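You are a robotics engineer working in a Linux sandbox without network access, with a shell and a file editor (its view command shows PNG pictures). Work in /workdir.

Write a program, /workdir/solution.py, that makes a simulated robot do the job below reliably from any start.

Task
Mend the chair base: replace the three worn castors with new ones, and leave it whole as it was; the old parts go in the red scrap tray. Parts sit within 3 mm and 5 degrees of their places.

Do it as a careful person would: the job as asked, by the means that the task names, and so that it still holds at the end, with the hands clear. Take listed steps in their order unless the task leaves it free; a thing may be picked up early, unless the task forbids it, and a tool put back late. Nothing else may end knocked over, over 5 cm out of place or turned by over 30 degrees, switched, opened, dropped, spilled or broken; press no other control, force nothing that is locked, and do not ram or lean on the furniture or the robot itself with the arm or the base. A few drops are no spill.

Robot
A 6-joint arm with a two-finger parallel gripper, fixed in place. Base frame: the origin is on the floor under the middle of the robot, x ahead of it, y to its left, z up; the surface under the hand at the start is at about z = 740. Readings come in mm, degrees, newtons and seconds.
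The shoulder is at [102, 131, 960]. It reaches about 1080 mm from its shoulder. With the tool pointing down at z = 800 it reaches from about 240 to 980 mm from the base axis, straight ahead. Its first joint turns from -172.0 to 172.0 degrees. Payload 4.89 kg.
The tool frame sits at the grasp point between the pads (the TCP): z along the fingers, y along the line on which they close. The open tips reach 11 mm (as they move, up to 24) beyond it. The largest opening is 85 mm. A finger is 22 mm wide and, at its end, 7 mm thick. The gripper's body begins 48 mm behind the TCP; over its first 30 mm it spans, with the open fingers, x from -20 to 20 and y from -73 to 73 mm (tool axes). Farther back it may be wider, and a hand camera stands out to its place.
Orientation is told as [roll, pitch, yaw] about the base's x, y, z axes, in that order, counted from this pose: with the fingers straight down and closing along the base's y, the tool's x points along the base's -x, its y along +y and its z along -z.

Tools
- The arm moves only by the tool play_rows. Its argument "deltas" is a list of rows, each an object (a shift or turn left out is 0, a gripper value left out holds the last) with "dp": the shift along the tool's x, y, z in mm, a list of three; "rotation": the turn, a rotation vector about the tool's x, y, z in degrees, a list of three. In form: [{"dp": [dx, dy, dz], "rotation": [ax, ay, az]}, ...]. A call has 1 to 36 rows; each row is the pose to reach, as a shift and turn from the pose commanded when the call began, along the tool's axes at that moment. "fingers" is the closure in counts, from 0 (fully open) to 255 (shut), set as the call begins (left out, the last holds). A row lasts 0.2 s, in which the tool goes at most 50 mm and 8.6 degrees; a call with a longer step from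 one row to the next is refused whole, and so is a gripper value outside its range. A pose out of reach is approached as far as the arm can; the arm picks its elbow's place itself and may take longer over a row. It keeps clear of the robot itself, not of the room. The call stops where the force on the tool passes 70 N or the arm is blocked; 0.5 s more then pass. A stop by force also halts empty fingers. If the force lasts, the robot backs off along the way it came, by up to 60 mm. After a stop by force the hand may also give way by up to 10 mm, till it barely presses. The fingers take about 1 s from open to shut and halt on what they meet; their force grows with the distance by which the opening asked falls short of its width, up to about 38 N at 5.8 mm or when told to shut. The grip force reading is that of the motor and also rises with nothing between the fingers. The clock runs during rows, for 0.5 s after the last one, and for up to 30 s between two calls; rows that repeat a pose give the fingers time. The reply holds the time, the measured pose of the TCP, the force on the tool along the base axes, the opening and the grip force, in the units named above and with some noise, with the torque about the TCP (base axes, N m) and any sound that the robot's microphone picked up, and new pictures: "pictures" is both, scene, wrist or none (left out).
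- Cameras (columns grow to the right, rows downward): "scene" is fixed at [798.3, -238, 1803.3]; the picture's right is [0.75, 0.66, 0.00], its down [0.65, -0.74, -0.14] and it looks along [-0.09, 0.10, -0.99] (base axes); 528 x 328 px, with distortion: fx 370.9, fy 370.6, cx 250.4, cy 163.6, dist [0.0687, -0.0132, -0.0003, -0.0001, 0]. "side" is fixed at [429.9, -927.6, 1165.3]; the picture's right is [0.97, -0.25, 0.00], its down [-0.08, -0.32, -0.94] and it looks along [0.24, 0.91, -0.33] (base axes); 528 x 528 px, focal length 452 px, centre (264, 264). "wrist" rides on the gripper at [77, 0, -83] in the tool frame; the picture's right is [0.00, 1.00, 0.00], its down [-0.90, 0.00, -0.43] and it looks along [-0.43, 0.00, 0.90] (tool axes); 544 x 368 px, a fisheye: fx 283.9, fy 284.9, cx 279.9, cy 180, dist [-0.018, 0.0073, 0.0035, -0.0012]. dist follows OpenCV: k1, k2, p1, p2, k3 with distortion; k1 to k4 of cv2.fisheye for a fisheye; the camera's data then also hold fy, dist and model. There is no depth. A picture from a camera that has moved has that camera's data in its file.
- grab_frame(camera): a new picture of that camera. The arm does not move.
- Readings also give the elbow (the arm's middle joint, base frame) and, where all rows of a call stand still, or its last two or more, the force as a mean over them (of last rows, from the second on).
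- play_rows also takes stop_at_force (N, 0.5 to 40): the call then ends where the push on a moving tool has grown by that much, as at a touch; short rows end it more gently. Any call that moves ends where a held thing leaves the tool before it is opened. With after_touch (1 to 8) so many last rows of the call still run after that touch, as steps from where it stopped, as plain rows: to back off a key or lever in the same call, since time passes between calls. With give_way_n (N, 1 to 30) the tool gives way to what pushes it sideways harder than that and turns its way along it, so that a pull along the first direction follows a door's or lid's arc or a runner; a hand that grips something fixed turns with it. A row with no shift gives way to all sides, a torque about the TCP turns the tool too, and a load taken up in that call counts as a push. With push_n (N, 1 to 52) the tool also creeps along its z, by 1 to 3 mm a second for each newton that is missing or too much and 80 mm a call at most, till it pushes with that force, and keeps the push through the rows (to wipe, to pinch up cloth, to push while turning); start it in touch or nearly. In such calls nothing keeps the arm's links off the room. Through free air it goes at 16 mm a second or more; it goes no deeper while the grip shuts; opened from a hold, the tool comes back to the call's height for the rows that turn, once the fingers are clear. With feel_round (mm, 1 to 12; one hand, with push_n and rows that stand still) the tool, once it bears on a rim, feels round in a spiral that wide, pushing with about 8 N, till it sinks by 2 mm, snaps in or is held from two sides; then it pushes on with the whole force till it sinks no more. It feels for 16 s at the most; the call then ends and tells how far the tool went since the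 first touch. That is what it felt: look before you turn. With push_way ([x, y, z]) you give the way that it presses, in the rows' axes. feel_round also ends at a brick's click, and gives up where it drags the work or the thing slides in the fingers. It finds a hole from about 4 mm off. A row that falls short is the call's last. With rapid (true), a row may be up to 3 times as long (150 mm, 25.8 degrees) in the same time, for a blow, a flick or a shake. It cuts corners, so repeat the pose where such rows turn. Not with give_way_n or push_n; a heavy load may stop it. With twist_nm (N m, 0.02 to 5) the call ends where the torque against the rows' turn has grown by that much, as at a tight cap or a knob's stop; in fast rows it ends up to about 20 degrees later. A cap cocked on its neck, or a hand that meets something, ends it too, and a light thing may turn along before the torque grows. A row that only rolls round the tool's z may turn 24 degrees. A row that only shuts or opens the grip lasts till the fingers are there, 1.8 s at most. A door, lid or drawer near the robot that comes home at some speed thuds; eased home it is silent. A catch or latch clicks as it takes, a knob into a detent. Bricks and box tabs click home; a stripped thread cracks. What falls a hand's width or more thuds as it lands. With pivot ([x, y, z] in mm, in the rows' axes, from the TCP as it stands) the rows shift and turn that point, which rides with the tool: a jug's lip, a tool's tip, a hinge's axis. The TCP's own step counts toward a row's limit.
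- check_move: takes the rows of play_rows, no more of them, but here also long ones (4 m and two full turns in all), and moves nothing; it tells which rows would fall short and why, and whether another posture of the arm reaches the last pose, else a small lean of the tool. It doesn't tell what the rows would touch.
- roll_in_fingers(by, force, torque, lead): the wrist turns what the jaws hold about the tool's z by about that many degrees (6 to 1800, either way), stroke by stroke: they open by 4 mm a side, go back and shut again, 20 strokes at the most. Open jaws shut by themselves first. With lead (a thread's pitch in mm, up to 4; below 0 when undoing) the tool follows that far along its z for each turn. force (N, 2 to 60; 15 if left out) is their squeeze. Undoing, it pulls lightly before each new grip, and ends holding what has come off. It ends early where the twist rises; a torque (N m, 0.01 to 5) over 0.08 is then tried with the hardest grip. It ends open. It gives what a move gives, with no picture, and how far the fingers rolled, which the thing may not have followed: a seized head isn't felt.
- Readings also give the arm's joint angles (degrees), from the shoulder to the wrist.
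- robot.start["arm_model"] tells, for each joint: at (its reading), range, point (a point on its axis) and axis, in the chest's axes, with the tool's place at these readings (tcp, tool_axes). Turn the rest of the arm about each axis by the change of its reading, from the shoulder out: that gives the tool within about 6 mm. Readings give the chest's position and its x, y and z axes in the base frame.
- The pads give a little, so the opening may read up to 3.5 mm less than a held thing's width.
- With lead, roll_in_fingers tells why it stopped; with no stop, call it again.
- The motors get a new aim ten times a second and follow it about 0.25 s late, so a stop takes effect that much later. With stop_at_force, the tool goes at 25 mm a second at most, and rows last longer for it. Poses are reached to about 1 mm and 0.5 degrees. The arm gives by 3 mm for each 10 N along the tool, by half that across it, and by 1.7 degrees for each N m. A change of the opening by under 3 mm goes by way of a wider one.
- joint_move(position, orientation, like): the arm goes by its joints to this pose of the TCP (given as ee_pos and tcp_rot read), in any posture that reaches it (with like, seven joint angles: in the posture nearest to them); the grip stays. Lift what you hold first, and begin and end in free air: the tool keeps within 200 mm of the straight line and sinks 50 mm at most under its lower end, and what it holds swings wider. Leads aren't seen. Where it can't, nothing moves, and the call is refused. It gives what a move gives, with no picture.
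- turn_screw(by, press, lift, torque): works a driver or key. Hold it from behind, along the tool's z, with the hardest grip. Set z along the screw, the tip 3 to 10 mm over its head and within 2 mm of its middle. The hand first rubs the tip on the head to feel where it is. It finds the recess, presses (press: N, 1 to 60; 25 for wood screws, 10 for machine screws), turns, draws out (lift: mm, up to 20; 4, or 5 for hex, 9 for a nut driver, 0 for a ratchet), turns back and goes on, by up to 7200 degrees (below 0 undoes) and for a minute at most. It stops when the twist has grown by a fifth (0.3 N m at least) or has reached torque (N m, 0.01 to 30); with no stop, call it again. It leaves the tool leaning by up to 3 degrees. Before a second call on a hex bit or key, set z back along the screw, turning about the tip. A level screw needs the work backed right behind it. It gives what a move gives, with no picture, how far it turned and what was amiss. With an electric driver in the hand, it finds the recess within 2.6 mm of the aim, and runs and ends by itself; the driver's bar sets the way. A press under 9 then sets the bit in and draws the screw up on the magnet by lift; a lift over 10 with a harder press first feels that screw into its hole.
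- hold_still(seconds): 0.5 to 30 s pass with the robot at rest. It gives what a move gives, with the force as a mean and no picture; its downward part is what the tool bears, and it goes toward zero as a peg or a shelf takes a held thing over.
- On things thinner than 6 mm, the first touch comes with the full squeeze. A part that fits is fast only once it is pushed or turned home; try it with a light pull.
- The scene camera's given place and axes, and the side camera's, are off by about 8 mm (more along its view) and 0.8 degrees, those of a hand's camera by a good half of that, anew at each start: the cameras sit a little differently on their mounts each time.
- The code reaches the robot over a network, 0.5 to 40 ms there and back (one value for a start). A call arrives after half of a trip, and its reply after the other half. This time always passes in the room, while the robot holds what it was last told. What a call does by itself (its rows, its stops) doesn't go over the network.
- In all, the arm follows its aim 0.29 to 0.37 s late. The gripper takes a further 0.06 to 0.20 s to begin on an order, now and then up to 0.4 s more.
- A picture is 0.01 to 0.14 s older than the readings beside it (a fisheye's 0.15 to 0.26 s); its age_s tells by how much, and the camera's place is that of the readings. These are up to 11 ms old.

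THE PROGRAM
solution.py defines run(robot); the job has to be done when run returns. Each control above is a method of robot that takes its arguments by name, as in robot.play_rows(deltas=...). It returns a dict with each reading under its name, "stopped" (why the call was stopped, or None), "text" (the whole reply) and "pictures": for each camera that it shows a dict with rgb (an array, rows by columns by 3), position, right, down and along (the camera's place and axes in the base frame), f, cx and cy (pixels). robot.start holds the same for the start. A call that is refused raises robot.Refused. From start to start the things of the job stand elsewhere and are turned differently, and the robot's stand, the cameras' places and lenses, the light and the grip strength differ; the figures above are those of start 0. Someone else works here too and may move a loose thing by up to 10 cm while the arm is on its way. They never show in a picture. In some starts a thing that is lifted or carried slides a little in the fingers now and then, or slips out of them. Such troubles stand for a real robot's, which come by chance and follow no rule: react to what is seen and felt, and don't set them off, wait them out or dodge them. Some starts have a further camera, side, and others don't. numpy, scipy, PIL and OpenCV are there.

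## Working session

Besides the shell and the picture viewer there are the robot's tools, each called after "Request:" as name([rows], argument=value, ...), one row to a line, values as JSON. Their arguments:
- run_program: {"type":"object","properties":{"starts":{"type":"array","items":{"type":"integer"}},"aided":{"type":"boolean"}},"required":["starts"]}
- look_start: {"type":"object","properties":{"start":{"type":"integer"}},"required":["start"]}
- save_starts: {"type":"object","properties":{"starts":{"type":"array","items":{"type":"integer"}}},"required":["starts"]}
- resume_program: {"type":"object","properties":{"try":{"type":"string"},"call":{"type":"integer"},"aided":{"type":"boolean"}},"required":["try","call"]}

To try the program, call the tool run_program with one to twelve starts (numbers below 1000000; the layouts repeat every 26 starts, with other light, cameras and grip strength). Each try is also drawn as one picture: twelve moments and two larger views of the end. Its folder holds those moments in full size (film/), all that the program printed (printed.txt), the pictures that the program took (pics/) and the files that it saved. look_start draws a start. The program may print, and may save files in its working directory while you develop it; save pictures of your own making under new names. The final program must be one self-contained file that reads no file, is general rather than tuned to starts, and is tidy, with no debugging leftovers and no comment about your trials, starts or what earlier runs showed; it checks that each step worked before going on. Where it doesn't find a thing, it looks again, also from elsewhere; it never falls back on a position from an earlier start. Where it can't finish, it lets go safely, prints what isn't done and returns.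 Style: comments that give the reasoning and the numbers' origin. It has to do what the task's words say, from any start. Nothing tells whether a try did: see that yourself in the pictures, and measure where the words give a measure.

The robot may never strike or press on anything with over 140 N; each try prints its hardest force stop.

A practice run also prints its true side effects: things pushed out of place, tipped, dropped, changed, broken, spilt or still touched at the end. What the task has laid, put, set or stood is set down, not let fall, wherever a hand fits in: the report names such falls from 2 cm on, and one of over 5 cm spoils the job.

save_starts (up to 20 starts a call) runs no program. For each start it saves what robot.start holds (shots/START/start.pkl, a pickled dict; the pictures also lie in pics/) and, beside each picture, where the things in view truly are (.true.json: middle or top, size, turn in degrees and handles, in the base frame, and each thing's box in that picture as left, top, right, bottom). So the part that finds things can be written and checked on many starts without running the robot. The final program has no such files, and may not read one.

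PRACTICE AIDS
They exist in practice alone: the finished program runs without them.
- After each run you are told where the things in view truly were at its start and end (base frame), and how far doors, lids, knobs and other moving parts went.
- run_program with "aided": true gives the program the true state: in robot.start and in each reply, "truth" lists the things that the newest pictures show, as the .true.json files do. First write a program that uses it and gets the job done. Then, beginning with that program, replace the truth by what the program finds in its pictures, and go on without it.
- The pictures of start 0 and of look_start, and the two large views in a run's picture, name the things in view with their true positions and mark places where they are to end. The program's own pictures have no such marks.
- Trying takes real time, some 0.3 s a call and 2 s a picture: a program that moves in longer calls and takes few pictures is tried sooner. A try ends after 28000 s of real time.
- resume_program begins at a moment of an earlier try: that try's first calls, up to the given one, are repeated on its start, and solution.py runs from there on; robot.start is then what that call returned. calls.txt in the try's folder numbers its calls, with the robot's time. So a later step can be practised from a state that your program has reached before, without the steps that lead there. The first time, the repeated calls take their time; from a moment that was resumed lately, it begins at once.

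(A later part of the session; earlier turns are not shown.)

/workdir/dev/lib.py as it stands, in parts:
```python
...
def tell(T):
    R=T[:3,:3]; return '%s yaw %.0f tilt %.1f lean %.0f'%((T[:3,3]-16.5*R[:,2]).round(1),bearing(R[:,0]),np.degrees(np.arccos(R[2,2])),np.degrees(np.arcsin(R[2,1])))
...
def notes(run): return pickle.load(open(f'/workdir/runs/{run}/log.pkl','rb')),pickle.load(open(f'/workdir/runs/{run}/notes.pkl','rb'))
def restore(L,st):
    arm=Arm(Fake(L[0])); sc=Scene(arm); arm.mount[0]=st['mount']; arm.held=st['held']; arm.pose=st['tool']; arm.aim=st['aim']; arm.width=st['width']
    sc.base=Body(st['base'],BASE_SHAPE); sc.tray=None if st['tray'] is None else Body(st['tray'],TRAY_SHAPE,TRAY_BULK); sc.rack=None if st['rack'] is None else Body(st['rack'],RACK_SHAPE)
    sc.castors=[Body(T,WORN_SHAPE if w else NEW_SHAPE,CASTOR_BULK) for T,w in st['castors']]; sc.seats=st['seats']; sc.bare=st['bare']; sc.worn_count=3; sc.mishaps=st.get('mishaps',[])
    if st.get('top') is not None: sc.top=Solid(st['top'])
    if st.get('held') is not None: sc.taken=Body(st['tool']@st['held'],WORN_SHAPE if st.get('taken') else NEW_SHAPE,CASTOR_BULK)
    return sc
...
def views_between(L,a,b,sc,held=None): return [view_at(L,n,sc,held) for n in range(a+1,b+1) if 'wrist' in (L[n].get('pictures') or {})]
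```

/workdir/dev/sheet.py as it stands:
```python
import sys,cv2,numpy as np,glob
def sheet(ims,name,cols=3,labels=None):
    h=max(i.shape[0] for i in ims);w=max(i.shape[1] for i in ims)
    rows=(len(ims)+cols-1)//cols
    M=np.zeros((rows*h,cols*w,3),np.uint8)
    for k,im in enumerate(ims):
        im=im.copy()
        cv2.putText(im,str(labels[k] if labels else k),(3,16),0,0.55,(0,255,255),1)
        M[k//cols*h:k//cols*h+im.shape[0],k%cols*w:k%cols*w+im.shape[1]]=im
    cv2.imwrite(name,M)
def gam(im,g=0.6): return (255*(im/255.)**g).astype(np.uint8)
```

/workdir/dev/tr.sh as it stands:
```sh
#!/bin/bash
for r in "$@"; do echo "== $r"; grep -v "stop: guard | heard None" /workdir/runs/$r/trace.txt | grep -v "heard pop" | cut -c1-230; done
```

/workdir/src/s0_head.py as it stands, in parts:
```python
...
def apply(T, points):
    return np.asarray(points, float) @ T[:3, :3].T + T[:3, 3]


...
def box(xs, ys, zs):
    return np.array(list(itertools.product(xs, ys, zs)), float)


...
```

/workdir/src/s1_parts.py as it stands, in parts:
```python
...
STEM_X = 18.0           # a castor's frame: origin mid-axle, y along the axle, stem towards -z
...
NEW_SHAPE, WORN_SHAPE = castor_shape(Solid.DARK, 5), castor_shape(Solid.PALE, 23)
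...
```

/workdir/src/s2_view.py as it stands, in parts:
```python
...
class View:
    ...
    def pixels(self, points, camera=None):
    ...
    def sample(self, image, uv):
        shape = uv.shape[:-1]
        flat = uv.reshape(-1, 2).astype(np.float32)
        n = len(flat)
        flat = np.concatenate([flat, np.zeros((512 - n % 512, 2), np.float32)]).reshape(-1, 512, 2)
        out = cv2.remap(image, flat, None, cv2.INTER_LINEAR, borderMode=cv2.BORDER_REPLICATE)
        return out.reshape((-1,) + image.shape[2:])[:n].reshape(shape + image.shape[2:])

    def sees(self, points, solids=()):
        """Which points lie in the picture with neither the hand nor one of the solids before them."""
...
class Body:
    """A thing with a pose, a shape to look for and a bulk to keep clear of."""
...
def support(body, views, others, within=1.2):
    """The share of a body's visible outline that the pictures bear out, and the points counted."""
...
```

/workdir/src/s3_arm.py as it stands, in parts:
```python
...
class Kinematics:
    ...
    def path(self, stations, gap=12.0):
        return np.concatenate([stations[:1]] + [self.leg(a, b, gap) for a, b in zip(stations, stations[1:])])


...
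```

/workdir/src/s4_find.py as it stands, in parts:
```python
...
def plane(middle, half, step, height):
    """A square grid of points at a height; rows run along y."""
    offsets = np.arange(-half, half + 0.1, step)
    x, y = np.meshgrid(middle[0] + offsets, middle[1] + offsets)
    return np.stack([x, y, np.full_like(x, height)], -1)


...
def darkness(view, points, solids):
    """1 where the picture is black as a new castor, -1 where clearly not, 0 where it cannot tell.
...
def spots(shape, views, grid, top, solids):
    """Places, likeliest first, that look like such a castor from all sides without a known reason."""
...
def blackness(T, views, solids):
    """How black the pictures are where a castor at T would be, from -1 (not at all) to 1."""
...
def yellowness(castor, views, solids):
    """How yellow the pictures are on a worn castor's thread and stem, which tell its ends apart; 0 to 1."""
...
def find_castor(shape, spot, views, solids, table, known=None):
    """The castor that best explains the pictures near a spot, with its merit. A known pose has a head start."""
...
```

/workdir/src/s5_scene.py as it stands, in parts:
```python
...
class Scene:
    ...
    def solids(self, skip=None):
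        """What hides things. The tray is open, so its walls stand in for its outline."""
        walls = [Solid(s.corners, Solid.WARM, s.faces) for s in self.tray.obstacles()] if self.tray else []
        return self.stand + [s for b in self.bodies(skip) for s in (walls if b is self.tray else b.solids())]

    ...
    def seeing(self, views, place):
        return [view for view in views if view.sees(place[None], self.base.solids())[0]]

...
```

Request:
run_program(starts=[52,53,54,55,56,57,58,59,60,61,63,76], aided=true)

```text
start 52: the program ran to its end; ended at 750 s after 253 calls; force stops 0; side effects: none; picture: runs/017_start52/film.png
truly, at the start (base frame, mm): castor middle [929.0, -111.0, 762.0], turned -11.0 degrees; castor middle [691.0, -449.0, 762.0], turned 19.0 degrees; castor middle [949.0, -208.0, 862.0], turned -90.0 degrees; castor middle [949.0, 74.0, 862.0], turned -90.0 degrees; castor middle [843.0, -303.0, 762.0], turned -170.0 degrees; worn castor middle [515.0, -67.0, 862.0], turned -90.0 degrees; worn castor middle [681.0, -295.0, 862.0], turned -90.0 degrees; worn castor middle [681.0, 161.0, 862.0], turned -90.0 degrees; scrap tray top [741.0, 182.0, 744.0], turned -150.0 degrees; castor rack middle [550.0, -310.0, 754.0], turned 0.0 degrees
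truly, at the end (base frame, mm): castor middle [681.0, 161.0, 862.0], turned -90.0 degrees; castor middle [515.0, -67.0, 862.0], turned -90.0 degrees; castor middle [949.0, -208.0, 862.0], turned -90.0 degrees; castor middle [949.0, 74.0, 862.0], turned -90.0 degrees; castor middle [681.0, -295.0, 862.0], turned -90.0 degrees; worn castor middle [754.0, 206.0, 766.0], turned -83.0 degrees; worn castor middle [830.0, 216.0, 766.0], turned -15.0 degrees; worn castor middle [714.0, 143.0, 766.0], turned -128.0 degrees; scrap tray top [741.0, 182.0, 744.0], turned -150.0 degrees; castor rack middle [550.0, -310.0, 754.0], turned 0.0 degrees
Looking again: a castor did not meet the ground where it should.
Looking again: a castor did not meet the ground where it should.
Done: the base has five sound castors, and the three worn ones lie in the scrap tray.

start 53: the program ran to its end; ended at 778 s after 256 calls; force stops 0; side effects: none; picture: runs/017_start53/film.png
truly, at the start (base frame, mm): castor middle [437.0, -301.0, 762.0], turned 153.0 degrees; castor middle [387.0, -567.0, 763.0], turned -137.0 degrees; castor middle [749.0, -308.0, 862.0], turned -90.0 degrees; castor middle [749.0, -26.0, 862.0], turned -90.0 degrees; castor middle [600.0, -290.0, 778.0], turned 105.0 degrees; worn castor middle [315.0, -167.0, 862.0], turned -90.0 degrees; worn castor middle [481.0, -395.0, 862.0], turned -90.0 degrees; worn castor middle [481.0, 61.0, 862.0], turned -90.0 degrees; scrap tray top [589.0, 106.0, 744.0], turned 165.0 degrees; red scrap tray middle [589.0, 106.0, 765.0], turned 165.0 degrees
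truly, at the end (base frame, mm): castor middle [481.0, -395.0, 862.0], turned -91.0 degrees; castor middle [481.0, 61.0, 862.0], turned -90.0 degrees; castor middle [749.0, -308.0, 862.0], turned -90.0 degrees; castor middle [749.0, -26.0, 862.0], turned -90.0 degrees; castor middle [315.0, -167.0, 862.0], turned -90.0 degrees; worn castor middle [521.0, 115.0, 766.0], turned -60.0 degrees; worn castor middle [663.0, 75.0, 766.0], turned -37.0 degrees; worn castor middle [590.0, 111.0, 766.0], turned -104.0 degrees; scrap tray top [589.0, 106.0, 744.0], turned 165.0 degrees; castor rack middle [322.0, -385.0, 754.0], turned -1.0 degrees
Looking again: a castor is not where it was expected.
Done: the base has five sound castors, and the three worn ones lie in the scrap tray.

start 54: the program ran to its end; ended at 671 s after 234 calls; force stops 0; side effects: none; picture: runs/017_start54/film.png
truly, at the start (base frame, mm): castor middle [653.0, -332.0, 762.0], turned 58.0 degrees; castor middle [764.0, -450.0, 762.0], turned -43.0 degrees; castor middle [949.0, -358.0, 862.0], turned -90.0 degrees; castor middle [949.0, -76.0, 862.0], turned -90.0 degrees; castor middle [752.0, -522.0, 778.0], turned 3.0 degrees; worn castor middle [515.0, -217.0, 862.0], turned -90.0 degrees; worn castor middle [681.0, -445.0, 862.0], turned -90.0 degrees; worn castor middle [681.0, 11.0, 862.0], turned -90.0 degrees; scrap tray top [639.0, 83.0, 744.0], turned 63.0 degrees; castor rack middle [550.0, -460.0, 754.0], turned 0.0 degrees
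truly, at the end (base frame, mm): castor middle [681.0, -445.0, 862.0], turned -90.0 degrees; castor middle [515.0, -217.0, 862.0], turned -91.0 degrees; castor middle [949.0, -358.0, 862.0], turned -90.0 degrees; castor middle [949.0, -76.0, 862.0], turned -90.0 degrees; castor middle [681.0, 11.0, 862.0], turned -89.0 degrees; worn castor middle [611.0, -7.0, 766.0], turned -72.0 degrees; worn castor middle [684.0, 143.0, 766.0], turned -94.0 degrees; worn castor middle [634.0, 85.0, 766.0], turned -27.0 degrees; scrap tray top [639.0, 83.0, 744.0], turned 63.0 degrees; castor rack middle [550.0, -460.0, 754.0], turned 0.0 degrees
Done: the base has five sound castors, and the three worn ones lie in the scrap tray.

start 55: the program ran to its end; ended at 637 s after 239 calls; force stops 0; side effects: none; picture: runs/017_start55/film.png
truly, at the start (base frame, mm): castor middle [420.0, -198.0, 762.0], turned -143.0 degrees; castor middle [664.0, -456.0, 762.0], turned -180.0 degrees; castor middle [849.0, -258.0, 862.0], turned -90.0 degrees; castor middle [849.0, 24.0, 862.0], turned -90.0 degrees; castor middle [696.0, -265.0, 764.0], turned 37.0 degrees; worn castor middle [415.0, -117.0, 862.0], turned -90.0 degrees; worn castor middle [581.0, -345.0, 862.0], turned -90.0 degrees; worn castor middle [581.0, 111.0, 862.0], turned -90.0 degrees; scrap tray top [602.0, 168.0, 744.0], turned 132.0 degrees; red scrap tray middle [602.0, 168.0, 765.0], turned 132.0 degrees
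truly, at the end (base frame, mm): castor middle [581.0, 111.0, 862.0], turned -90.0 degrees; castor middle [581.0, -345.0, 862.0], turned -90.0 degrees; castor middle [849.0, -258.0, 862.0], turned -90.0 degrees; castor middle [849.0, 24.0, 862.0], turned -90.0 degrees; castor middle [415.0, -117.0, 862.0], turned -90.0 degrees; worn castor middle [641.0, 111.0, 766.0], turned 176.0 degrees; worn castor middle [551.0, 215.0, 766.0], turned -93.0 degrees; worn castor middle [607.0, 170.0, 766.0], turned -139.0 degrees; scrap tray top [602.0, 168.0, 744.0], turned 132.0 degrees; castor rack middle [451.0, -357.0, 754.0], turned 1.0 degrees
Done: the base has five sound castors, and the three worn ones lie in the scrap tray.

start 56: the program ran to its end; ended at 623 s after 215 calls; force stops 0; side effects: none; picture: runs/017_start56/film.png
truly, at the start (base frame, mm): castor middle [644.0, -465.0, 762.0], turned -30.0 degrees; castor middle [545.0, -353.0, 762.0], turned 10.0 degrees; castor middle [849.0, -358.0, 862.0], turned -90.0 degrees; castor middle [849.0, -76.0, 862.0], turned -90.0 degrees; castor middle [563.0, -557.0, 762.0], turned -15.0 degrees; worn castor middle [415.0, -217.0, 862.0], turned -90.0 degrees; worn castor middle [581.0, -445.0, 862.0], turned -90.0 degrees; worn castor middle [581.0, 11.0, 862.0], turned -90.0 degrees; scrap tray top [610.0, 102.0, 744.0], turned 172.0 degrees; red scrap tray middle [610.0, 102.0, 765.0], turned 172.0 degrees
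truly, at the end (base frame, mm): castor middle [581.0, -445.0, 862.0], turned -90.0 degrees; castor middle [581.0, 11.0, 862.0], turned -90.0 degrees; castor middle [849.0, -358.0, 862.0], turned -90.0 degrees; castor middle [849.0, -76.0, 862.0], turned -90.0 degrees; castor middle [415.0, -217.0, 862.0], turned -91.0 degrees; worn castor middle [678.0, 84.0, 766.0], turned -143.0 degrees; worn castor middle [532.0, 102.0, 766.0], turned -166.0 degrees; worn castor middle [611.0, 107.0, 766.0], turned -98.0 degrees; scrap tray top [610.0, 102.0, 744.0], turned 172.0 degrees; castor rack middle [448.0, -460.0, 754.0], turned 0.0 degrees
Looking again: a castor slipped out of the fingers.
Done: the base has five sound castors, and the three worn ones lie in the scrap tray.

start 57: the program ran to its end; ended at 883 s after 300 calls; force stops 0; side effects: none; picture: runs/017_start57/film.png
truly, at the start (base frame, mm): castor middle [703.0, -437.0, 778.0], turned -84.0 degrees; castor middle [542.0, -351.0, 773.0], turned -166.0 degrees; castor middle [849.0, -208.0, 862.0], turned -90.0 degrees; castor middle [849.0, 74.0, 862.0], turned -90.0 degrees; castor middle [709.0, -343.0, 778.0], turned -81.0 degrees; worn castor middle [415.0, -67.0, 862.0], turned -90.0 degrees; worn castor middle [581.0, -295.0, 862.0], turned -90.0 degrees; worn castor middle [581.0, 161.0, 862.0], turned -90.0 degrees; scrap tray top [567.0, 259.0, 744.0], turned 69.0 degrees; castor rack middle [450.0, -310.0, 754.0], turned 0.0 degrees
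truly, at the end (base frame, mm): castor middle [581.0, -295.0, 862.0], turned -90.0 degrees; castor middle [581.0, 161.0, 862.0], turned -90.0 degrees; castor middle [849.0, -208.0, 862.0], turned -90.0 degrees; castor middle [849.0, 74.0, 862.0], turned -90.0 degrees; castor middle [415.0, -67.0, 862.0], turned -91.0 degrees; worn castor middle [595.0, 340.0, 766.0], turned -21.0 degrees; worn castor middle [572.0, 250.0, 766.0], turned -66.0 degrees; worn castor middle [533.0, 182.0, 766.0], turned -22.0 degrees; castor rack middle [450.0, -310.0, 754.0], turned 0.0 degrees
Looking again: a castor did not meet the ground where it should.
Done: the base has five sound castors, and the three worn ones lie in the scrap tray.

start 58: the program ran to its end; ended at 828 s after 272 calls; force stops 0; side effects: none; picture: runs/017_start58/film.png
truly, at the start (base frame, mm): castor middle [765.0, -390.0, 778.0], turned -119.0 degrees; castor middle [426.0, -197.0, 784.0], turned 179.0 degrees; castor middle [849.0, -158.0, 862.0], turned -90.0 degrees; castor middle [849.0, 124.0, 862.0], turned -90.0 degrees; castor middle [471.0, -78.0, 763.0], turned 109.0 degrees; worn castor middle [415.0, -17.0, 862.0], turned -90.0 degrees; worn castor middle [581.0, -245.0, 862.0], turned -90.0 degrees; worn castor middle [581.0, 211.0, 862.0], turned -90.0 degrees; scrap tray top [568.0, 264.0, 744.0], turned 44.0 degrees; red scrap tray middle [568.0, 264.0, 765.0], turned 44.0 degrees
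truly, at the end (base frame, mm): castor middle [581.0, 211.0, 862.0], turned -90.0 degrees; castor middle [415.0, -17.0, 862.0], turned -90.0 degrees; castor middle [849.0, -158.0, 862.0], turned -90.0 degrees; castor middle [849.0, 124.0, 862.0], turned -90.0 degrees; castor middle [581.0, -245.0, 862.0], turned -91.0 degrees; worn castor middle [518.0, 212.0, 766.0], turned -23.0 degrees; worn castor middle [624.0, 306.0, 766.0], turned -91.0 degrees; worn castor middle [565.0, 268.0, 766.0], turned -46.0 degrees; scrap tray top [568.0, 264.0, 744.0], turned 44.0 degrees; castor rack middle [451.0, -234.0, 754.0], turned -8.0 degrees
Looking again: no way was found to move a castor.
Done: the base has five sound castors, and the three worn ones lie in the scrap tray.

start 59: the program ran to its end; ended at 676 s after 231 calls; force stops 0; side effects: none; picture: runs/017_start59/film.png
truly, at the start (base frame, mm): castor middle [346.0, 292.0, 778.0], turned 174.0 degrees; castor middle [773.0, 199.0, 773.0], turned -31.0 degrees; castor middle [348.0, 218.0, 862.0], turned 135.0 degrees; castor middle [548.0, 19.0, 862.0], turned 135.0 degrees; castor middle [428.0, 387.0, 762.0], turned 162.0 degrees; worn castor middle [755.0, 426.0, 862.0], turned 135.0 degrees; worn castor middle [477.0, 470.0, 862.0], turned 135.0 degrees; worn castor middle [799.0, 147.0, 862.0], turned 135.0 degrees; scrap tray top [890.0, 134.0, 744.0], turned -143.0 degrees
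truly, at the end (base frame, mm): castor middle [799.0, 147.0, 862.0], turned 135.0 degrees; castor middle [755.0, 425.0, 862.0], turned 134.0 degrees; castor middle [348.0, 218.0, 862.0], turned 135.0 degrees; castor middle [548.0, 19.0, 862.0], turned 135.0 degrees; castor middle [476.0, 470.0, 862.0], turned 135.0 degrees; worn castor middle [824.0, 80.0, 766.0], turned 127.0 degrees; worn castor middle [891.0, 145.0, 766.0], turned 82.0 degrees; worn castor middle [955.0, 189.0, 766.0], turned -53.0 degrees; scrap tray top [890.0, 134.0, 744.0], turned -143.0 degrees; red scrap tray middle [890.0, 134.0, 765.0], turned -143.0 degrees; castor rack middle [559.0, 573.0, 754.0], turned -135.0 degrees
Done: the base has five sound castors, and the three worn ones lie in the scrap tray.

start 60: the program ran to its end; ended at 640 s after 229 calls; force stops 0; side effects: none; picture: runs/017_start60/film.png
truly, at the start (base frame, mm): castor middle [566.0, -123.0, 773.0], turned -46.0 degrees; castor middle [641.0, -497.0, 762.0], turned 174.0 degrees; castor middle [899.0, -308.0, 862.0], turned -90.0 degrees; castor middle [899.0, -26.0, 862.0], turned -90.0 degrees; castor middle [794.0, -486.0, 778.0], turned -8.0 degrees; worn castor middle [465.0, -167.0, 862.0], turned -90.0 degrees; worn castor middle [631.0, -395.0, 862.0], turned -90.0 degrees; worn castor middle [631.0, 61.0, 862.0], turned -90.0 degrees; scrap tray top [736.0, 107.0, 744.0], turned 33.0 degrees
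truly, at the end (base frame, mm): castor middle [631.0, 61.0, 862.0], turned -90.0 degrees; castor middle [631.0, -395.0, 862.0], turned -89.0 degrees; castor middle [899.0, -308.0, 862.0], turned -90.0 degrees; castor middle [899.0, -26.0, 862.0], turned -90.0 degrees; castor middle [465.0, -167.0, 862.0], turned -90.0 degrees; worn castor middle [739.0, 103.0, 766.0], turned 123.0 degrees; worn castor middle [788.0, 152.0, 766.0], turned 168.0 degrees; worn castor middle [659.0, 71.0, 766.0], turned -169.0 degrees; scrap tray top [736.0, 107.0, 744.0], turned 33.0 degrees; castor rack middle [500.0, -410.0, 754.0], turned 0.0 degrees
Done: the base has five sound castors, and the three worn ones lie in the scrap tray.

start 61: the program ran to its end; ended at 919 s after 281 calls; force stops 0; side effects: none; picture: runs/017_start61/film.png
truly, at the start (base frame, mm): castor middle [327.0, -303.0, 763.0], turned -136.0 degrees; castor middle [561.0, -390.0, 773.0], turned -171.0 degrees; castor middle [799.0, -308.0, 862.0], turned -90.0 degrees; castor middle [799.0, -26.0, 862.0], turned -90.0 degrees; castor middle [582.0, -451.0, 763.0], turned -24.0 degrees; worn castor middle [365.0, -167.0, 862.0], turned -90.0 degrees; worn castor middle [531.0, -395.0, 862.0], turned -90.0 degrees; worn castor middle [531.0, 61.0, 862.0], turned -90.0 degrees; scrap tray top [584.0, 125.0, 744.0], turned -35.0 degrees; red scrap tray middle [584.0, 125.0, 765.0], turned -35.0 degrees
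truly, at the end (base frame, mm): castor middle [365.0, -167.0, 862.0], turned -90.0 degrees; castor middle [531.0, 61.0, 862.0], turned -89.0 degrees; castor middle [799.0, -308.0, 862.0], turned -90.0 degrees; castor middle [799.0, -26.0, 862.0], turned -90.0 degrees; castor middle [531.0, -395.0, 862.0], turned -90.0 degrees; worn castor middle [524.0, 158.0, 766.0], turned -79.0 degrees; worn castor middle [641.0, 70.0, 766.0], turned -57.0 degrees; worn castor middle [587.0, 130.0, 766.0], turned -125.0 degrees; castor rack middle [457.0, -423.0, 754.0], turned 21.0 degrees
Done: the base has five sound castors, and the three worn ones lie in the scrap tray.

start 63: the program ran to its end; ended at 980 s after 308 calls; force stops 0; side effects: none; picture: runs/017_start63/film.png
truly, at the start (base frame, mm): castor middle [706.0, -307.0, 773.0], turned 126.0 degrees; castor middle [884.0, -368.0, 762.0], turned -166.0 degrees; castor middle [849.0, -308.0, 862.0], turned -90.0 degrees; castor middle [849.0, -26.0, 862.0], turned -90.0 degrees; castor middle [465.0, -441.0, 784.0], turned 4.0 degrees; worn castor middle [415.0, -167.0, 862.0], turned -90.0 degrees; worn castor middle [581.0, -395.0, 862.0], turned -90.0 degrees; worn castor middle [581.0, 61.0, 862.0], turned -90.0 degrees; scrap tray top [588.0, 139.0, 744.0], turned 20.0 degrees; red scrap tray middle [588.0, 139.0, 765.0], turned 20.0 degrees
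truly, at the end (base frame, mm): castor middle [581.0, 61.0, 862.0], turned -91.0 degrees; castor middle [581.0, -395.0, 862.0], turned -90.0 degrees; castor middle [849.0, -308.0, 862.0], turned -90.0 degrees; castor middle [849.0, -26.0, 862.0], turned -90.0 degrees; castor middle [636.0, 114.0, 781.0], turned 43.0 degrees; worn castor middle [527.0, 108.0, 766.0], turned -25.0 degrees; worn castor middle [682.0, 156.0, 766.0], turned -29.0 degrees; worn castor middle [577.0, 155.0, 766.0], turned -74.0 degrees; scrap tray top [588.0, 139.0, 744.0], turned 20.0 degrees; red scrap tray middle [588.0, 139.0, 765.0], turned 20.0 degrees
Looking again: a castor is not where it was expected.
Not done: 1 of the five sockets lack a sound castor that sits well.

start 76: the program ran to its end; ended at 706 s after 244 calls; force stops 0; side effects: none; picture: runs/017_start76/film.png
truly, at the start (base frame, mm): castor middle [663.0, -495.0, 763.0], turned -25.0 degrees; castor middle [799.0, -403.0, 778.0], turned -157.0 degrees; castor middle [949.0, -258.0, 862.0], turned -90.0 degrees; castor middle [949.0, 24.0, 862.0], turned -90.0 degrees; castor middle [585.0, -325.0, 781.0], turned 0.0 degrees; worn castor middle [515.0, -117.0, 862.0], turned -90.0 degrees; worn castor middle [681.0, -345.0, 862.0], turned -90.0 degrees; worn castor middle [681.0, 111.0, 862.0], turned -90.0 degrees; scrap tray top [625.0, 50.0, 744.0], turned 18.0 degrees; red scrap tray middle [625.0, 50.0, 765.0], turned 18.0 degrees
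truly, at the end (base frame, mm): castor middle [515.0, -117.0, 862.0], turned -91.0 degrees; castor middle [681.0, 111.0, 862.0], turned -90.0 degrees; castor middle [949.0, -258.0, 862.0], turned -90.0 degrees; castor middle [949.0, 24.0, 862.0], turned -90.0 degrees; castor middle [681.0, -345.0, 862.0], turned -90.0 degrees; worn castor middle [603.0, 56.0, 766.0], turned -49.0 degrees; worn castor middle [548.0, 11.0, 766.0], turned -139.0 degrees; worn castor middle [675.0, 44.0, 766.0], turned -4.0 degrees; scrap tray top [625.0, 50.0, 744.0], turned 18.0 degrees; castor rack middle [549.0, -360.0, 754.0], turned -1.0 degrees
Done: the base has five sound castors, and the three worn ones lie in the scrap tray.
```

```bash
cd /workdir; dev/tr.sh 017_start63 | tail -75 | cut -c1-210
```

```text
[32 339s]     new [ 883.4 -368.6  762.4] yaw -165.0 tilt 42.2 lean -0.4
[32 339s]     seated ['N0.7/0.1', 'W0.6/0.0', 'W0.2/0.0', 'W0.4/0.1', 'N0.5/0.0']
[32 423s] plan [580.3  61.  879.3] c0.6 r0.1 g0.0 w46/66 lean 20>22 out1 tilt>42
[38 457s] taken worn c0.6 g0.0 w 46.0 lean 20
[43 474s] in hand: shift [0.7 1.3 0. ] turn [0.1 0.9 0.3] tip [ 1.5  1.4 -0.6] [584.9 141.  816.4] yaw -71.1 tilt 43.1 lean 0.3 | true d=[-1.1 -1.   1.4] yaw -71.0 tilt 42
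[48 491s] let go [585.3 142.3 767.4] yaw -71.0 tilt 42.7 lean 0.2
[53 517s] measured 2 [584.9 142.  766.9] yaw -69.3 tilt 41.6 lean -1.1 | true d=[-1.1 -1.   0.9] yaw -70.0 tilt 42
[53 574s] plan [ 414.3 -167.4  879.9] c0.3 r0.1 g0.0 w46/66 lean 20>22 out1 tilt>42
[61 603s] taken worn c0.3 g0.0 w 45.8 lean 20
[66 627s] in hand: shift [ 1.3  1.3 -0.5] turn [-0. -2.  0.] tip [-0.5  1.3  0.8] [525.4 106.4 816.8] yaw -25.5 tilt 40.3 lean 0.1 | true d=[-0.6 -1.6  1.8] yaw -25.0 tilt 42
[72 645s] let go [525.4 108.  768. ] yaw -25.6 tilt 42.2 lean 0.2
[77 676s] measured 2 [526.5 106.3 767.4] yaw -24.1 tilt 42.4 lean -1.3 | true d=[-0.5 -1.7  1.4] yaw -25.0 tilt 42
[77 697s] plan [ 580.3 -395.9  879.4] c0.3 r0.1 g0.0 w46/66 lean 20>22 out1 tilt>42
[85 723s] taken worn c0.3 g0.0 w 45.8 lean 20
[90 745s] in hand: shift [-0.4  1.4 -0.7] turn [0.1 0.3 0.1] tip [-0.1  1.4 -0.9] [679.6 153.7 817.1] yaw -26.0 tilt 42.6 lean 0.4 | true d=[-0.4 -1.3  2.1] yaw -26.0 tilt 42
[96 764s] let go [680.3 153.9 767.4] yaw -25.7 tilt 42.3 lean 0.0
[101 784s] measured 2 [680.5 154.  767.2] yaw -26.0 tilt 42.1 lean 0.8 | true d=[-0.5 -1.   1.2] yaw -25.0 tilt 42
[101 797s] plan [ 696.9 -296.1  765.6] c4.0 r1.6 g1.6 w11/31 lean 13>34 out1 tilt>71
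[101 803s] plan [ 459.2 -441.7  800.7] c0.4 r0.1 g0.1 w46/66 lean 13>30 out3 tilt>0
[101 823s] plan [ 894.4 -365.8  774.9] none
[106 845s] measured 2 [ 883.4 -368.7  762.2] yaw -164.7 tilt 42.7 lean -0.5 | true d=[-0.6 -0.7  0.2] yaw -166.0 tilt 42
[106 853s] plan [ 894.6 -365.9  774.7] none
[110 917s] confirmed [ 883.4 -368.6  762.3] yaw -164.7 tilt 42.2 lean -0.8 | true d=[-0.6 -0.6  0.3] yaw -166.0 tilt 42
[117 936s] dragged [-97. -56.   0.] open 64.0 lean 16 expect [ 786.9 -425.4  762.3] yaw -164.7 tilt 42.2 lean -0.8
[117 954s] plan [ 696.9 -296.1  765.6] c4.0 r1.6 g1.6 w11/31 lean 13>34 out1 tilt>71
[117 959s] plan [ 459.2 -441.7  800.7] c0.4 r0.1 g0.1 w46/66 lean 13>30 out3 tilt>0
[117 970s] plan [ 798.  -422.7  774.9] c0.3 r0.1 g0.0 w46/66 lean 12>30 out1 tilt>0
[121 990s] measured 2 [ 786.6 -424.7  761.9] yaw -165.9 tilt 42.8 lean 0.2 | true d=[-0.4 -0.7 -0.1] yaw -166.0 tilt 42
[121 991s] plan [ 797.8 -421.8  774.4] c0.4 r0.0 g0.0 w46/66 lean 3>40 out1 tilt>0
[125 998s] confirmed [ 786.6 -424.8  762. ] yaw -166.7 tilt 42.6 lean 0.6 | true d=[-0.4 -0.8  0. ] yaw -166.0 tilt 42
[130 1011s] taken new c0.4 g0.0 w 46.1 lean 3
[132 1033s] in hand: shift [-0.3  1.1 -1. ] turn [-0.1  1.1 -0.4] tip [ 0.3  0.8 -2. ] [ 579.4 -396.3  913.8] yaw -89.4 tilt 1.0 lean 0.3 | true d=[-0.6 -1.3  0.8] yaw -90.0 tilt 1
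[137 1051s]    stop: None | heard snap at [581.2, -395.3, 878.2] F [-0.3, 1.7, 12.3] w 46.1
[143 1059s] stays True [-0.1 -1.4 -3.6]
[145 1064s] let go [ 580.1 -395.9  862.2] yaw -90.0 tilt 0.2 lean 0.1
[145 1081s] plan [ 696.9 -296.1  765.6] c4.0 r1.6 g1.6 w11/31 lean 13>34 out1 tilt>71
[145 1087s] plan [ 459.2 -441.7  800.7] c0.7 r0.1 g0.0 w46/66 lean 7>10 out3 tilt>0
[150 1118s] measured 2 [ 464.6 -440.9  784.1] yaw 4.2 tilt 17.6 lean 0.2 | true d=[-0.4  0.1  0.1] yaw 4.0 tilt 18
[150 1119s] plan [ 459.4 -441.3  800.3] c0.2 r0.1 g0.1 w46/66 lean 8>10 out1 tilt>0
[153 1132s] confirmed [ 464.7 -441.1  784.2] yaw 3.5 tilt 17.6 lean 1.6 | true d=[-0.3 -0.1  0.2] yaw 4.0 tilt 18
[156 1143s] taken new c0.2 g0.1 w 46.0 lean 8
[159 1171s] in hand: shift [ 0.8  0.8 -0.4] turn [0.2 0.1 0.1] tip [ 0.9  0.7 -0.5] [ 413.5 -169.   912.6] yaw -90.1 tilt 0.4 lean 0.4 | true d=[-0.5 -0.   0.6] yaw -90.0 tilt 1
[164 1198s]    stop: None | heard snap at [415.2, -167.5, 885.8] F [-0.5, 4.1, 11.6] w 46.0
[170 1210s] stays True [-0.3 -0.1 -3. ]
[172 1216s] let go [ 414.3 -167.1  862.2] yaw -90.1 tilt 0.3 lean -0.3
[176 1230s] measured 2 [ 705.6 -308.4  773.1] yaw 125.8 tilt 117.6 lean 0.2 | true d=[-0.4 -1.4  0.1] yaw 126.0 tilt 117
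[176 1244s] plan [ 696.9 -296.1  765.2] c4.0 r1.6 g1.6 w11/31 lean 13>34 out1 tilt>71
[179 1261s] confirmed [ 706.1 -308.1  772.4] yaw 122.4 tilt 117.2 lean -1.3 | true d=[ 0.1 -1.1 -0.6] yaw 126.0 tilt 117
[184 1279s] taken new c4.0 g1.6 w 10.6 lean 13
[188 1312s] in hand: shift [ 3.1  0.4 -0.7] turn [-0.1 -1.9  0.1] tip [ 4.2  0.3 -2.4] [721.7   7.2 816.9] yaw 59.1 tilt 73.0 lean 0.2 | true d=[-1.3  0.2  1.9] yaw 65.0 tilt 72
[193 1337s] let go [722.5   9.  766. ] yaw 60.0 tilt 70.8 lean -0.1
[197 1350s] measured 2 [722.9   7.7 764.6] yaw 62.4 tilt 70.8 lean -0.5 | true d=[-1.1 -0.3  0.6] yaw 61.0 tilt 71
[197 1351s] plan [715.1  -6.3 770.2] c0.6 r0.2 g0.1 w46/66 lean 21>50 out1 tilt>0
[201 1364s] confirmed [723.5   7.8 764.8] yaw 57.4 tilt 70.9 lean 1.4 | true d=[-0.5 -0.2  0.8] yaw 61.0 tilt 71
[206 1380s] taken new c0.6 g0.1 w 45.8 lean 21
[208 1403s] in hand: shift [0.3 1.  0.5] turn [ 0.   1.6 -0.5] tip [ 0.9  0.5 -1.1] [579.3  59.6 912.4] yaw -89.5 tilt 1.6 lean 0.4 | true d=[-0.7 -1.4  0.4] yaw -90.0 tilt 0
[213 1429s]    stop: guard | heard snap at [581.1, 55.1, 884.3] F [0.5, 3.0, 0.1] w 45.8
[215 1433s] stays True [-2.3  4.1 -4.5]
[217 1441s] let go [580.   60.4 862.2] yaw -90.1 tilt 0.9 lean -0.0
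[247 1590s] stock: base [ 654.4 -185.6  740.2] mount [-2.6  2.5 -2.3] tray [587.5 137.9 740.2] top [ 350.4 -596.3] [992.  428.5] rack [ 430.5 -327.9  740.2] bare 489
[247 1590s]     worn [585.3 142.5 766.8] yaw -69.0 tilt 41.3 lean -1.2
[247 1590s]     worn [526.5 107.6 766.8] yaw -24.3 tilt 41.4 lean -0.4
[247 1590s]     worn [680.8 154.9 766.6] yaw -27.0 tilt 42.6 lean 1.2
[247 1590s]     seated ['N0.5/0.3', 'N1.2/0.6', 'W0.4/0.1', 'N0.2/0.3', 'N0.6/1.1']
[247 1662s] plan [ 414.2 -167.7  880. ] c0.5 r0.0 g0.0 w46/66 lean 10>32 out1 tilt>42
[253 1691s] taken worn c0.5 g0.0 w 46.0 lean 10
[256 1707s] in hand: shift [ 1.2  0.9 -0.2] turn [ 0.  -1.1 -0. ] tip [0.2 0.9 0.4] [608.  126.6 851.4] yaw -70.7 tilt 41.1 lean -0.2 | true d=[-1.  -1.4  2.4] yaw -70.0 tilt 42
[263 1736s] let go [618.5 103.  799.8] yaw -71.0 tilt 42.2 lean 0.1
[268 1749s] measure TROUBLE a castor is not where it was expected
[307 1928s] stock: base [ 654.4 -185.6  740.2] mount [-2.6  2.5 -2.3] tray [587.4 137.9 740.2] top [ 350.4 -596.3] [992.  428.5] rack [ 430.9 -327.8  740.2] bare 492
[307 1928s]     worn [525.5 107.2 766.7] yaw -21.7 tilt 39.7 lean -2.3
[307 1928s]     worn [681.6 156.2 766.1] yaw -31.7 tilt 42.8 lean 1.1
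[307 1928s]     worn [575.6 155.2 766.5] yaw -72.2 tilt 42.3 lean -1.5
[307 1928s]     seated ['N0.6/0.1', 'N1.3/0.6', 'N0.3/0.1', 'N0.8/1.3']
[308 1937s] end, robot time 980.3 pictures 83
```

View /workdir/runs/017_start63/film.png

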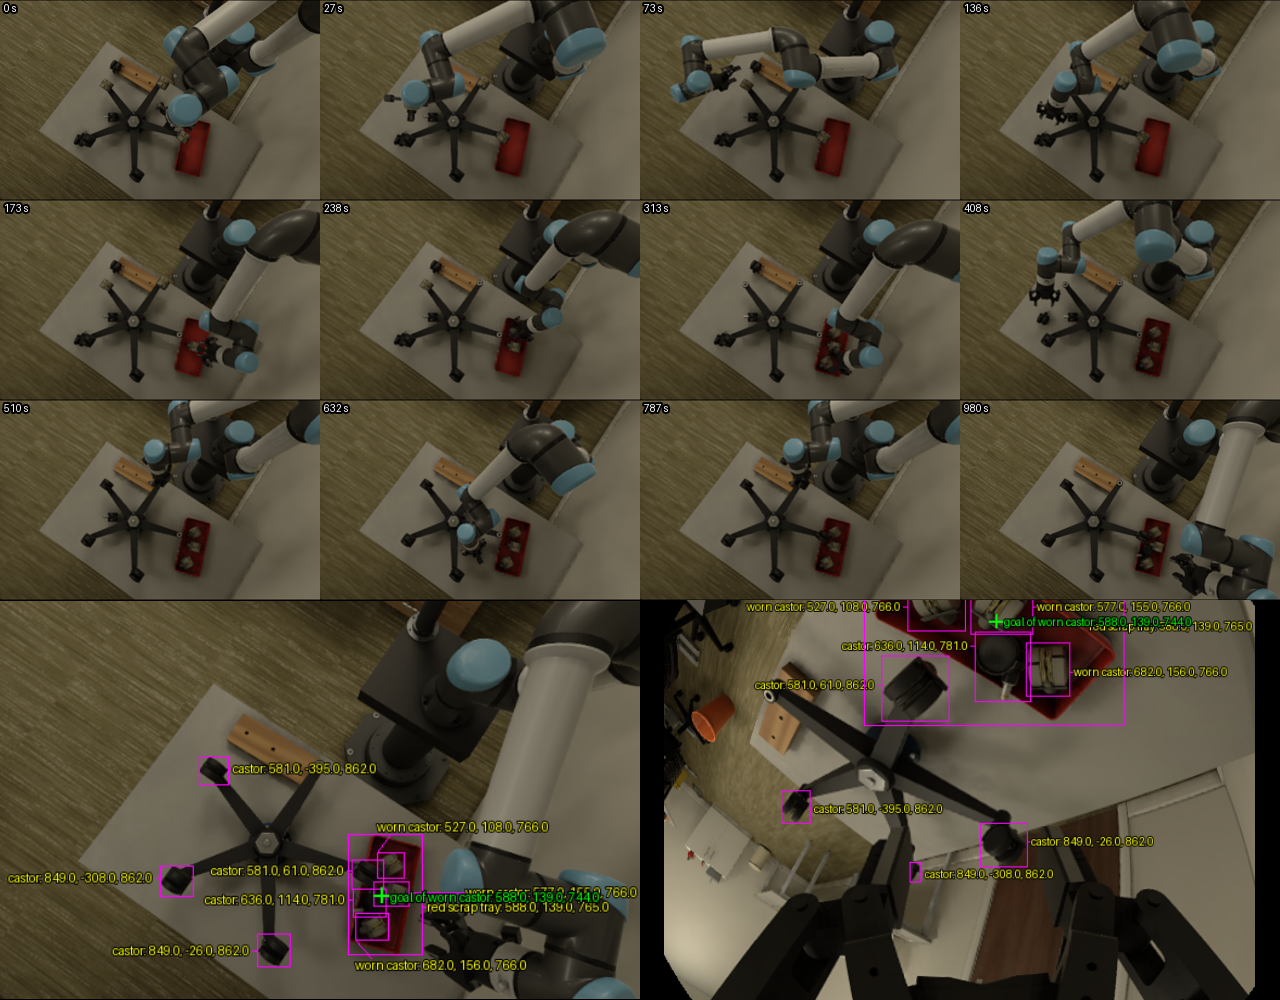

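```bash
cd /workdir/dev && export OMP_NUM_THREADS=1 OPENBLAS_NUM_THREADS=1; cat > k1.py <<'E'
from lib import *
run=sys.argv[1]; L,N=notes(run); ims=[]; lab=[]
st=[s for s in N if s['name']=='take_stock'][int(sys.argv[2])]; sc=restore(L,st['after']); V=views_between(L,st['call'],st['after']['call'],sc)
for k,seat in enumerate(sc.seats):
    place=apply(seat,STEM_X*X); pts=place+box(*[(-4,4)]*3); row=[]
    for v in V:
        d,kn=darkness(v,pts,sc.base.solids())
        if kn.any():
            rgb=v.sample(v.rgb,v.pixels(pts[kn])).mean(0)/v.white; row.append('%d:%.1f/%d %s'%(v.call,d.sum(),kn.sum(),rgb.round(2)))
            if k==int(sys.argv[3]):
                u=v.pixels(place).round().astype(int); im=cv2.copyMakeBorder(np.asarray(v.lens['rgb'])[:,:,::-1],60,60,60,60,cv2.BORDER_CONSTANT)[u[1]:u[1]+120,u[0]:u[0]+120]; ims.append(cv2.resize(im,None,fx=2,fy=2)); lab.append(v.call)
    print(k,place.round(),row)
print([v.white.round() for v in V])
sheet(ims,'a.png',5,lab)
E
python3 k1.py 017_start63 1 2
```

```text
0 [849. -45. 880.] ['223:4.4/7 [0.3  0.29 0.27]', '231:7.6/8 [0.15 0.13 0.11]', '235:5.7/8 [0.23 0.21 0.19]']
1 [580.  43. 880.] ['223:3.2/6 [0.22 0.2  0.18]', '225:7.1/8 [0.21 0.2  0.18]', '237:2.6/4 [0.31 0.29 0.28]', '243:8.0/8 [0.15 0.14 0.12]']
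2 [ 414. -185.  880.] ['225:-3.8/8 [0.27 0.23 0.19]', '227:3.1/7 [0.21 0.19 0.16]', '231:1.8/8 [0.19 0.16 0.13]', '233:2.7/8 [0.36 0.35 0.34]', '235:0.6/1 [0.17 0.15 0.12]', '240:-1.8/8 [0.45 0.44 0.42]', '245:6.8/8 [0.18 0.16 0.15]']
3 [ 580. -414.  880.] ['220:6.5/8 [0.15 0.13 0.11]', '227:1.8/6 [0.34 0.33 0.32]', '229:-1.2/6 [0.4  0.39 0.37]', '243:3.0/8 [0.44 0.43 0.43]', '247:0.9/8 [0.33 0.32 0.3 ]']
4 [ 848. -327.  880.] ['220:-0.0/8 [0.42 0.41 0.4 ]', '229:5.3/7 [0.2  0.18 0.17]', '235:2.8/8 [0.23 0.21 0.18]', '237:3.0/8 [0.3  0.29 0.26]']
[array([104.,  90.,  72.], dtype=float32), array([105.,  91.,  72.], dtype=float32), array([110.,  95.,  76.], dtype=float32), array([108.,  93.,  74.], dtype=float32), array([101.,  87.,  70.], dtype=float32), array([92., 79., 62.], dtype=float32), array([99., 85., 67.], dtype=float32), array([109.,  94.,  75.], dtype=float32), array([102.,  88.,  69.], dtype=float32), array([105.,  90.,  72.], dtype=float32), array([103.,  88.,  70.], dtype=float32), array([105.,  91.,  72.], dtype=float32), array([105.,  91.,  72.], dtype=float32)]
```

View /workdir/dev/a.png

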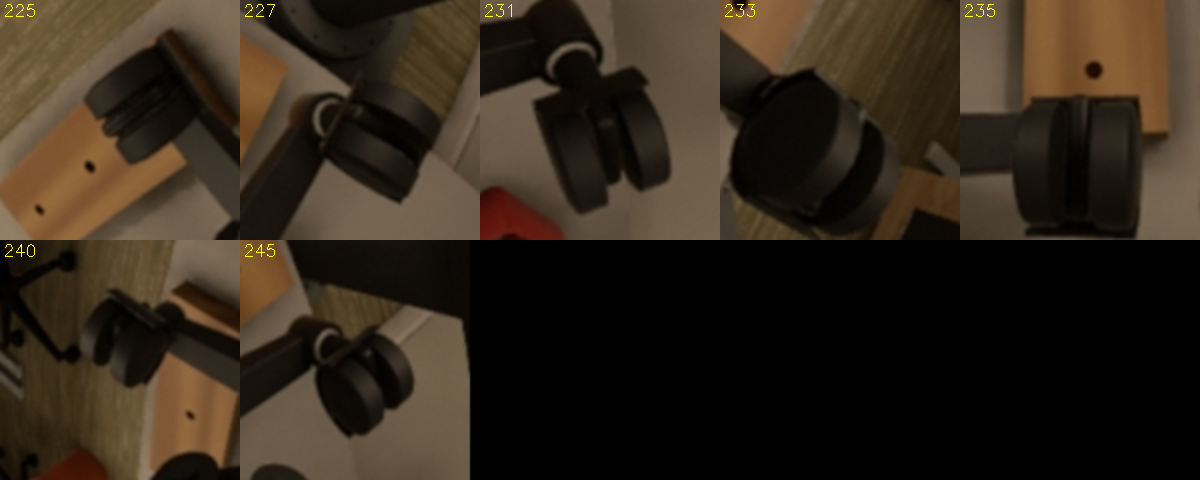

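```bash
cd /workdir/dev && export OMP_NUM_THREADS=1 OPENBLAS_NUM_THREADS=1; du -sh ../runs; df -h /workdir | tail -1; cat > k2.py <<'E'
from lib import *
import os
out=[]
for run in sorted(os.listdir('/workdir/runs')):
    if run<'013' or not os.path.exists(f'/workdir/runs/{run}/notes.pkl'): continue
    L,N=notes(run)
    for n,st in enumerate([s for s in N if s['name']=='take_stock' and 'after' in s]):
        try: sc=restore(L,st['after'])
        except Exception as e: continue
        V=views_between(L,st['call'],st['after']['call'],sc); V=V[:6 if n==0 else 5]; row=[]
        tr={(t['name'],tuple(t['centre'])) for v in V for t in (v.truth or []) if 'centre' in t and 'castor' in t['name']}
        for seat in sc.seats:
            t=[nm for nm,c in tr if np.linalg.norm(np.array(c)-(seat[:3,3]-17*Z))<6]
            if not t: continue
            worn='worn' in t[0]; place=apply(seat,STEM_X*X); base=sc.base.solids()
            dark,known=np.sum([darkness(v,place+box(*[(-4,4)]*3),base) for v in V],axis=(0,2))
            def med(pts,q=50):
                a=np.concatenate([v.sample(v.rgb,v.pixels(pts[v.sees(pts,base)]))/v.white for v in V]); return np.percentile(a.max(1),q)
            ax=place+box(*[(-4,4)]*3); body=apply(seat,box(*[(-14,-7,0,7,14)]*3))
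            row.append((worn,dark/max(known,1),med(ax),med(body),med(body,25),med(body,75),yellowness(Body(seat,WORN_SHAPE),V,base)))
        out.append((run,n,row))
pickle.dump(out,open('k2.pkl','wb'))
A=np.array([r for _,_,row in out for r in row],float)
for w in (0,1):
    B=A[A[:,0]==w,1:]; print('worn' if w else 'new',len(B)); print(np.percentile(B,[0,2,10,50,90,98,100],axis=0))
E
time python3 k2.py
```

```text
3.0G	../runs
/dev/vda        252G  4.5G   77G   6% /
new 443
[[-0.05  0.14  0.16  0.08  0.22  0.03]
 [ 0.4   0.16  0.17  0.09  0.25  0.11]
 [ 0.56  0.18  0.18  0.1   0.26  0.17]
 [ 0.84  0.24  0.2   0.13  0.29  0.35]
 [ 0.99  0.36  0.22  0.15  0.32  0.65]
 [ 1.    0.42  0.23  0.16  0.35  0.79]
 [ 1.    0.44  0.24  0.2   0.36  0.92]]
worn 125
[[-1.    0.75  0.69  0.48  0.8   0.71]
 [-1.    0.79  0.71  0.52  0.83  0.78]
 [-1.    0.84  0.72  0.56  0.87  0.83]
 [-1.    0.94  0.78  0.63  0.93  0.9 ]
 [-1.    1.05  0.83  0.69  0.99  0.96]
 [-1.    1.1   0.89  0.72  1.02  1.  ]
 [-0.9   1.12  0.92  0.76  1.05  1.  ]]
real	1m0.906s
user	0m53.026s
sys	0m7.577s
```

```bash
cd /workdir/dev && export OMP_NUM_THREADS=1 OPENBLAS_NUM_THREADS=1; ./tr.sh 017_start63 | head -8; cat > k3.py <<'E'
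from lib import *
run=sys.argv[1]; L,N=notes(run); ims=[]; lab=[]
sts=[s for s in N if s['name']=='find_loose']; st=sts[int(sys.argv[2])]; s0=[s for s in N if s['name']=='take_stock' and s['call']<=st['call']][-1]
sc=restore(L,st); V=views_between(L,s0['call'],st['call'],sc); print([(s['call'],s['after']['call']) for s in sts],len(V))
grid=plane(sc.base.place,660,6,sc.table)
sc2=restore(L,st['after']); sc.castors=sc2.castors
for p in itertools.islice(spots(NEW_SHAPE,V,grid,sc.top,sc.solids()),6):
    near=sc.seeing(V,p); w,c=find_castor(NEW_SHAPE,p,near,sc.solids(),sc.table); print(p,len(near),w,tell(c.pose),blackness(c.pose,near,sc.solids()),support(c,near,sc.solids()))
print({(t['name'],tuple(t['centre']),t.get('yaw'),t.get('tilt')) for v in V for t in v.truth if 'centre' in t and t['centre'][2]<840})
P=np.array(eval(sys.argv[3]),float)
for v in views_between(L,s0['call'],st['after']['call'],sc):
    if v.sees(P[None])[0]:
        u=v.pixels(P).round().astype(int); im=cv2.copyMakeBorder(gam(np.asarray(v.lens['rgb'])[:,:,::-1]),60,60,60,60,cv2.BORDER_CONSTANT)[u[1]:u[1]+120,u[0]:u[0]+120]; ims.append(cv2.resize(im,None,fx=2,fy=2)); lab.append(v.call)
sheet(ims,'a.png',5,lab)
E
python3 k3.py 017_start63 -1 636,114,781
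```

```text
== 017_start63
[32 339s] stock: base [ 654.4 -185.6  740.2] mount [-2.6  2.5 -2.3] tray [587.1 138.4 740.2] top [ 350.4 -596.3] [992.  428.5] rack [ 430.6 -327.6  740.2] bare 471
[32 339s]     new [ 705.8 -308.1  773.6] yaw 126.5 tilt 118.1 lean -0.0
[32 339s]     new [ 464.3 -441.4  784.5] yaw -175.5 tilt 17.4 lean 0.1
[32 339s]     new [ 883.4 -368.6  762.4] yaw -165.0 tilt 42.2 lean -0.4
[32 339s]     seated ['N0.7/0.1', 'W0.6/0.0', 'W0.2/0.0', 'W0.4/0.1', 'N0.5/0.0']
[32 423s] plan [580.3  61.  879.3] c0.6 r0.1 g0.0 w46/66 lean 20>22 out1 tilt>42
[38 457s] taken worn c0.6 g0.0 w 46.0 lean 20
[(19, 32), (235, 235), (247, 247), (279, 291), (301, 307)] 16
[630.41 126.38 768.24] 11 0.3092545631317094 [632.4 113.4 780.8] yaw 34 tilt 110.7 lean -60 0.37027833 (np.float64(0.3092545631317094), 766)
[672.41 138.38 768.24] 10 0.19604605903727573 [635.7 129.5 778.5] yaw 9 tilt 92.4 lean 3 0.41290784 (np.float64(0.19604605903727573), 770)
{('castor', (636.0, 114.0, 781.0), 43.0, 108), ('worn castor', (577.0, 155.0, 766.0), -74.0, 44), ('worn castor', (527.0, 108.0, 766.0), -25.0, 42), ('worn castor', (682.0, 156.0, 766.0), -29.0, 42), ('red scrap tray', (588.0, 139.0, 765.0), 20.0, 0), ('castor rack', (432.0, -327.0, 754.0), 2.0, 0)}
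```

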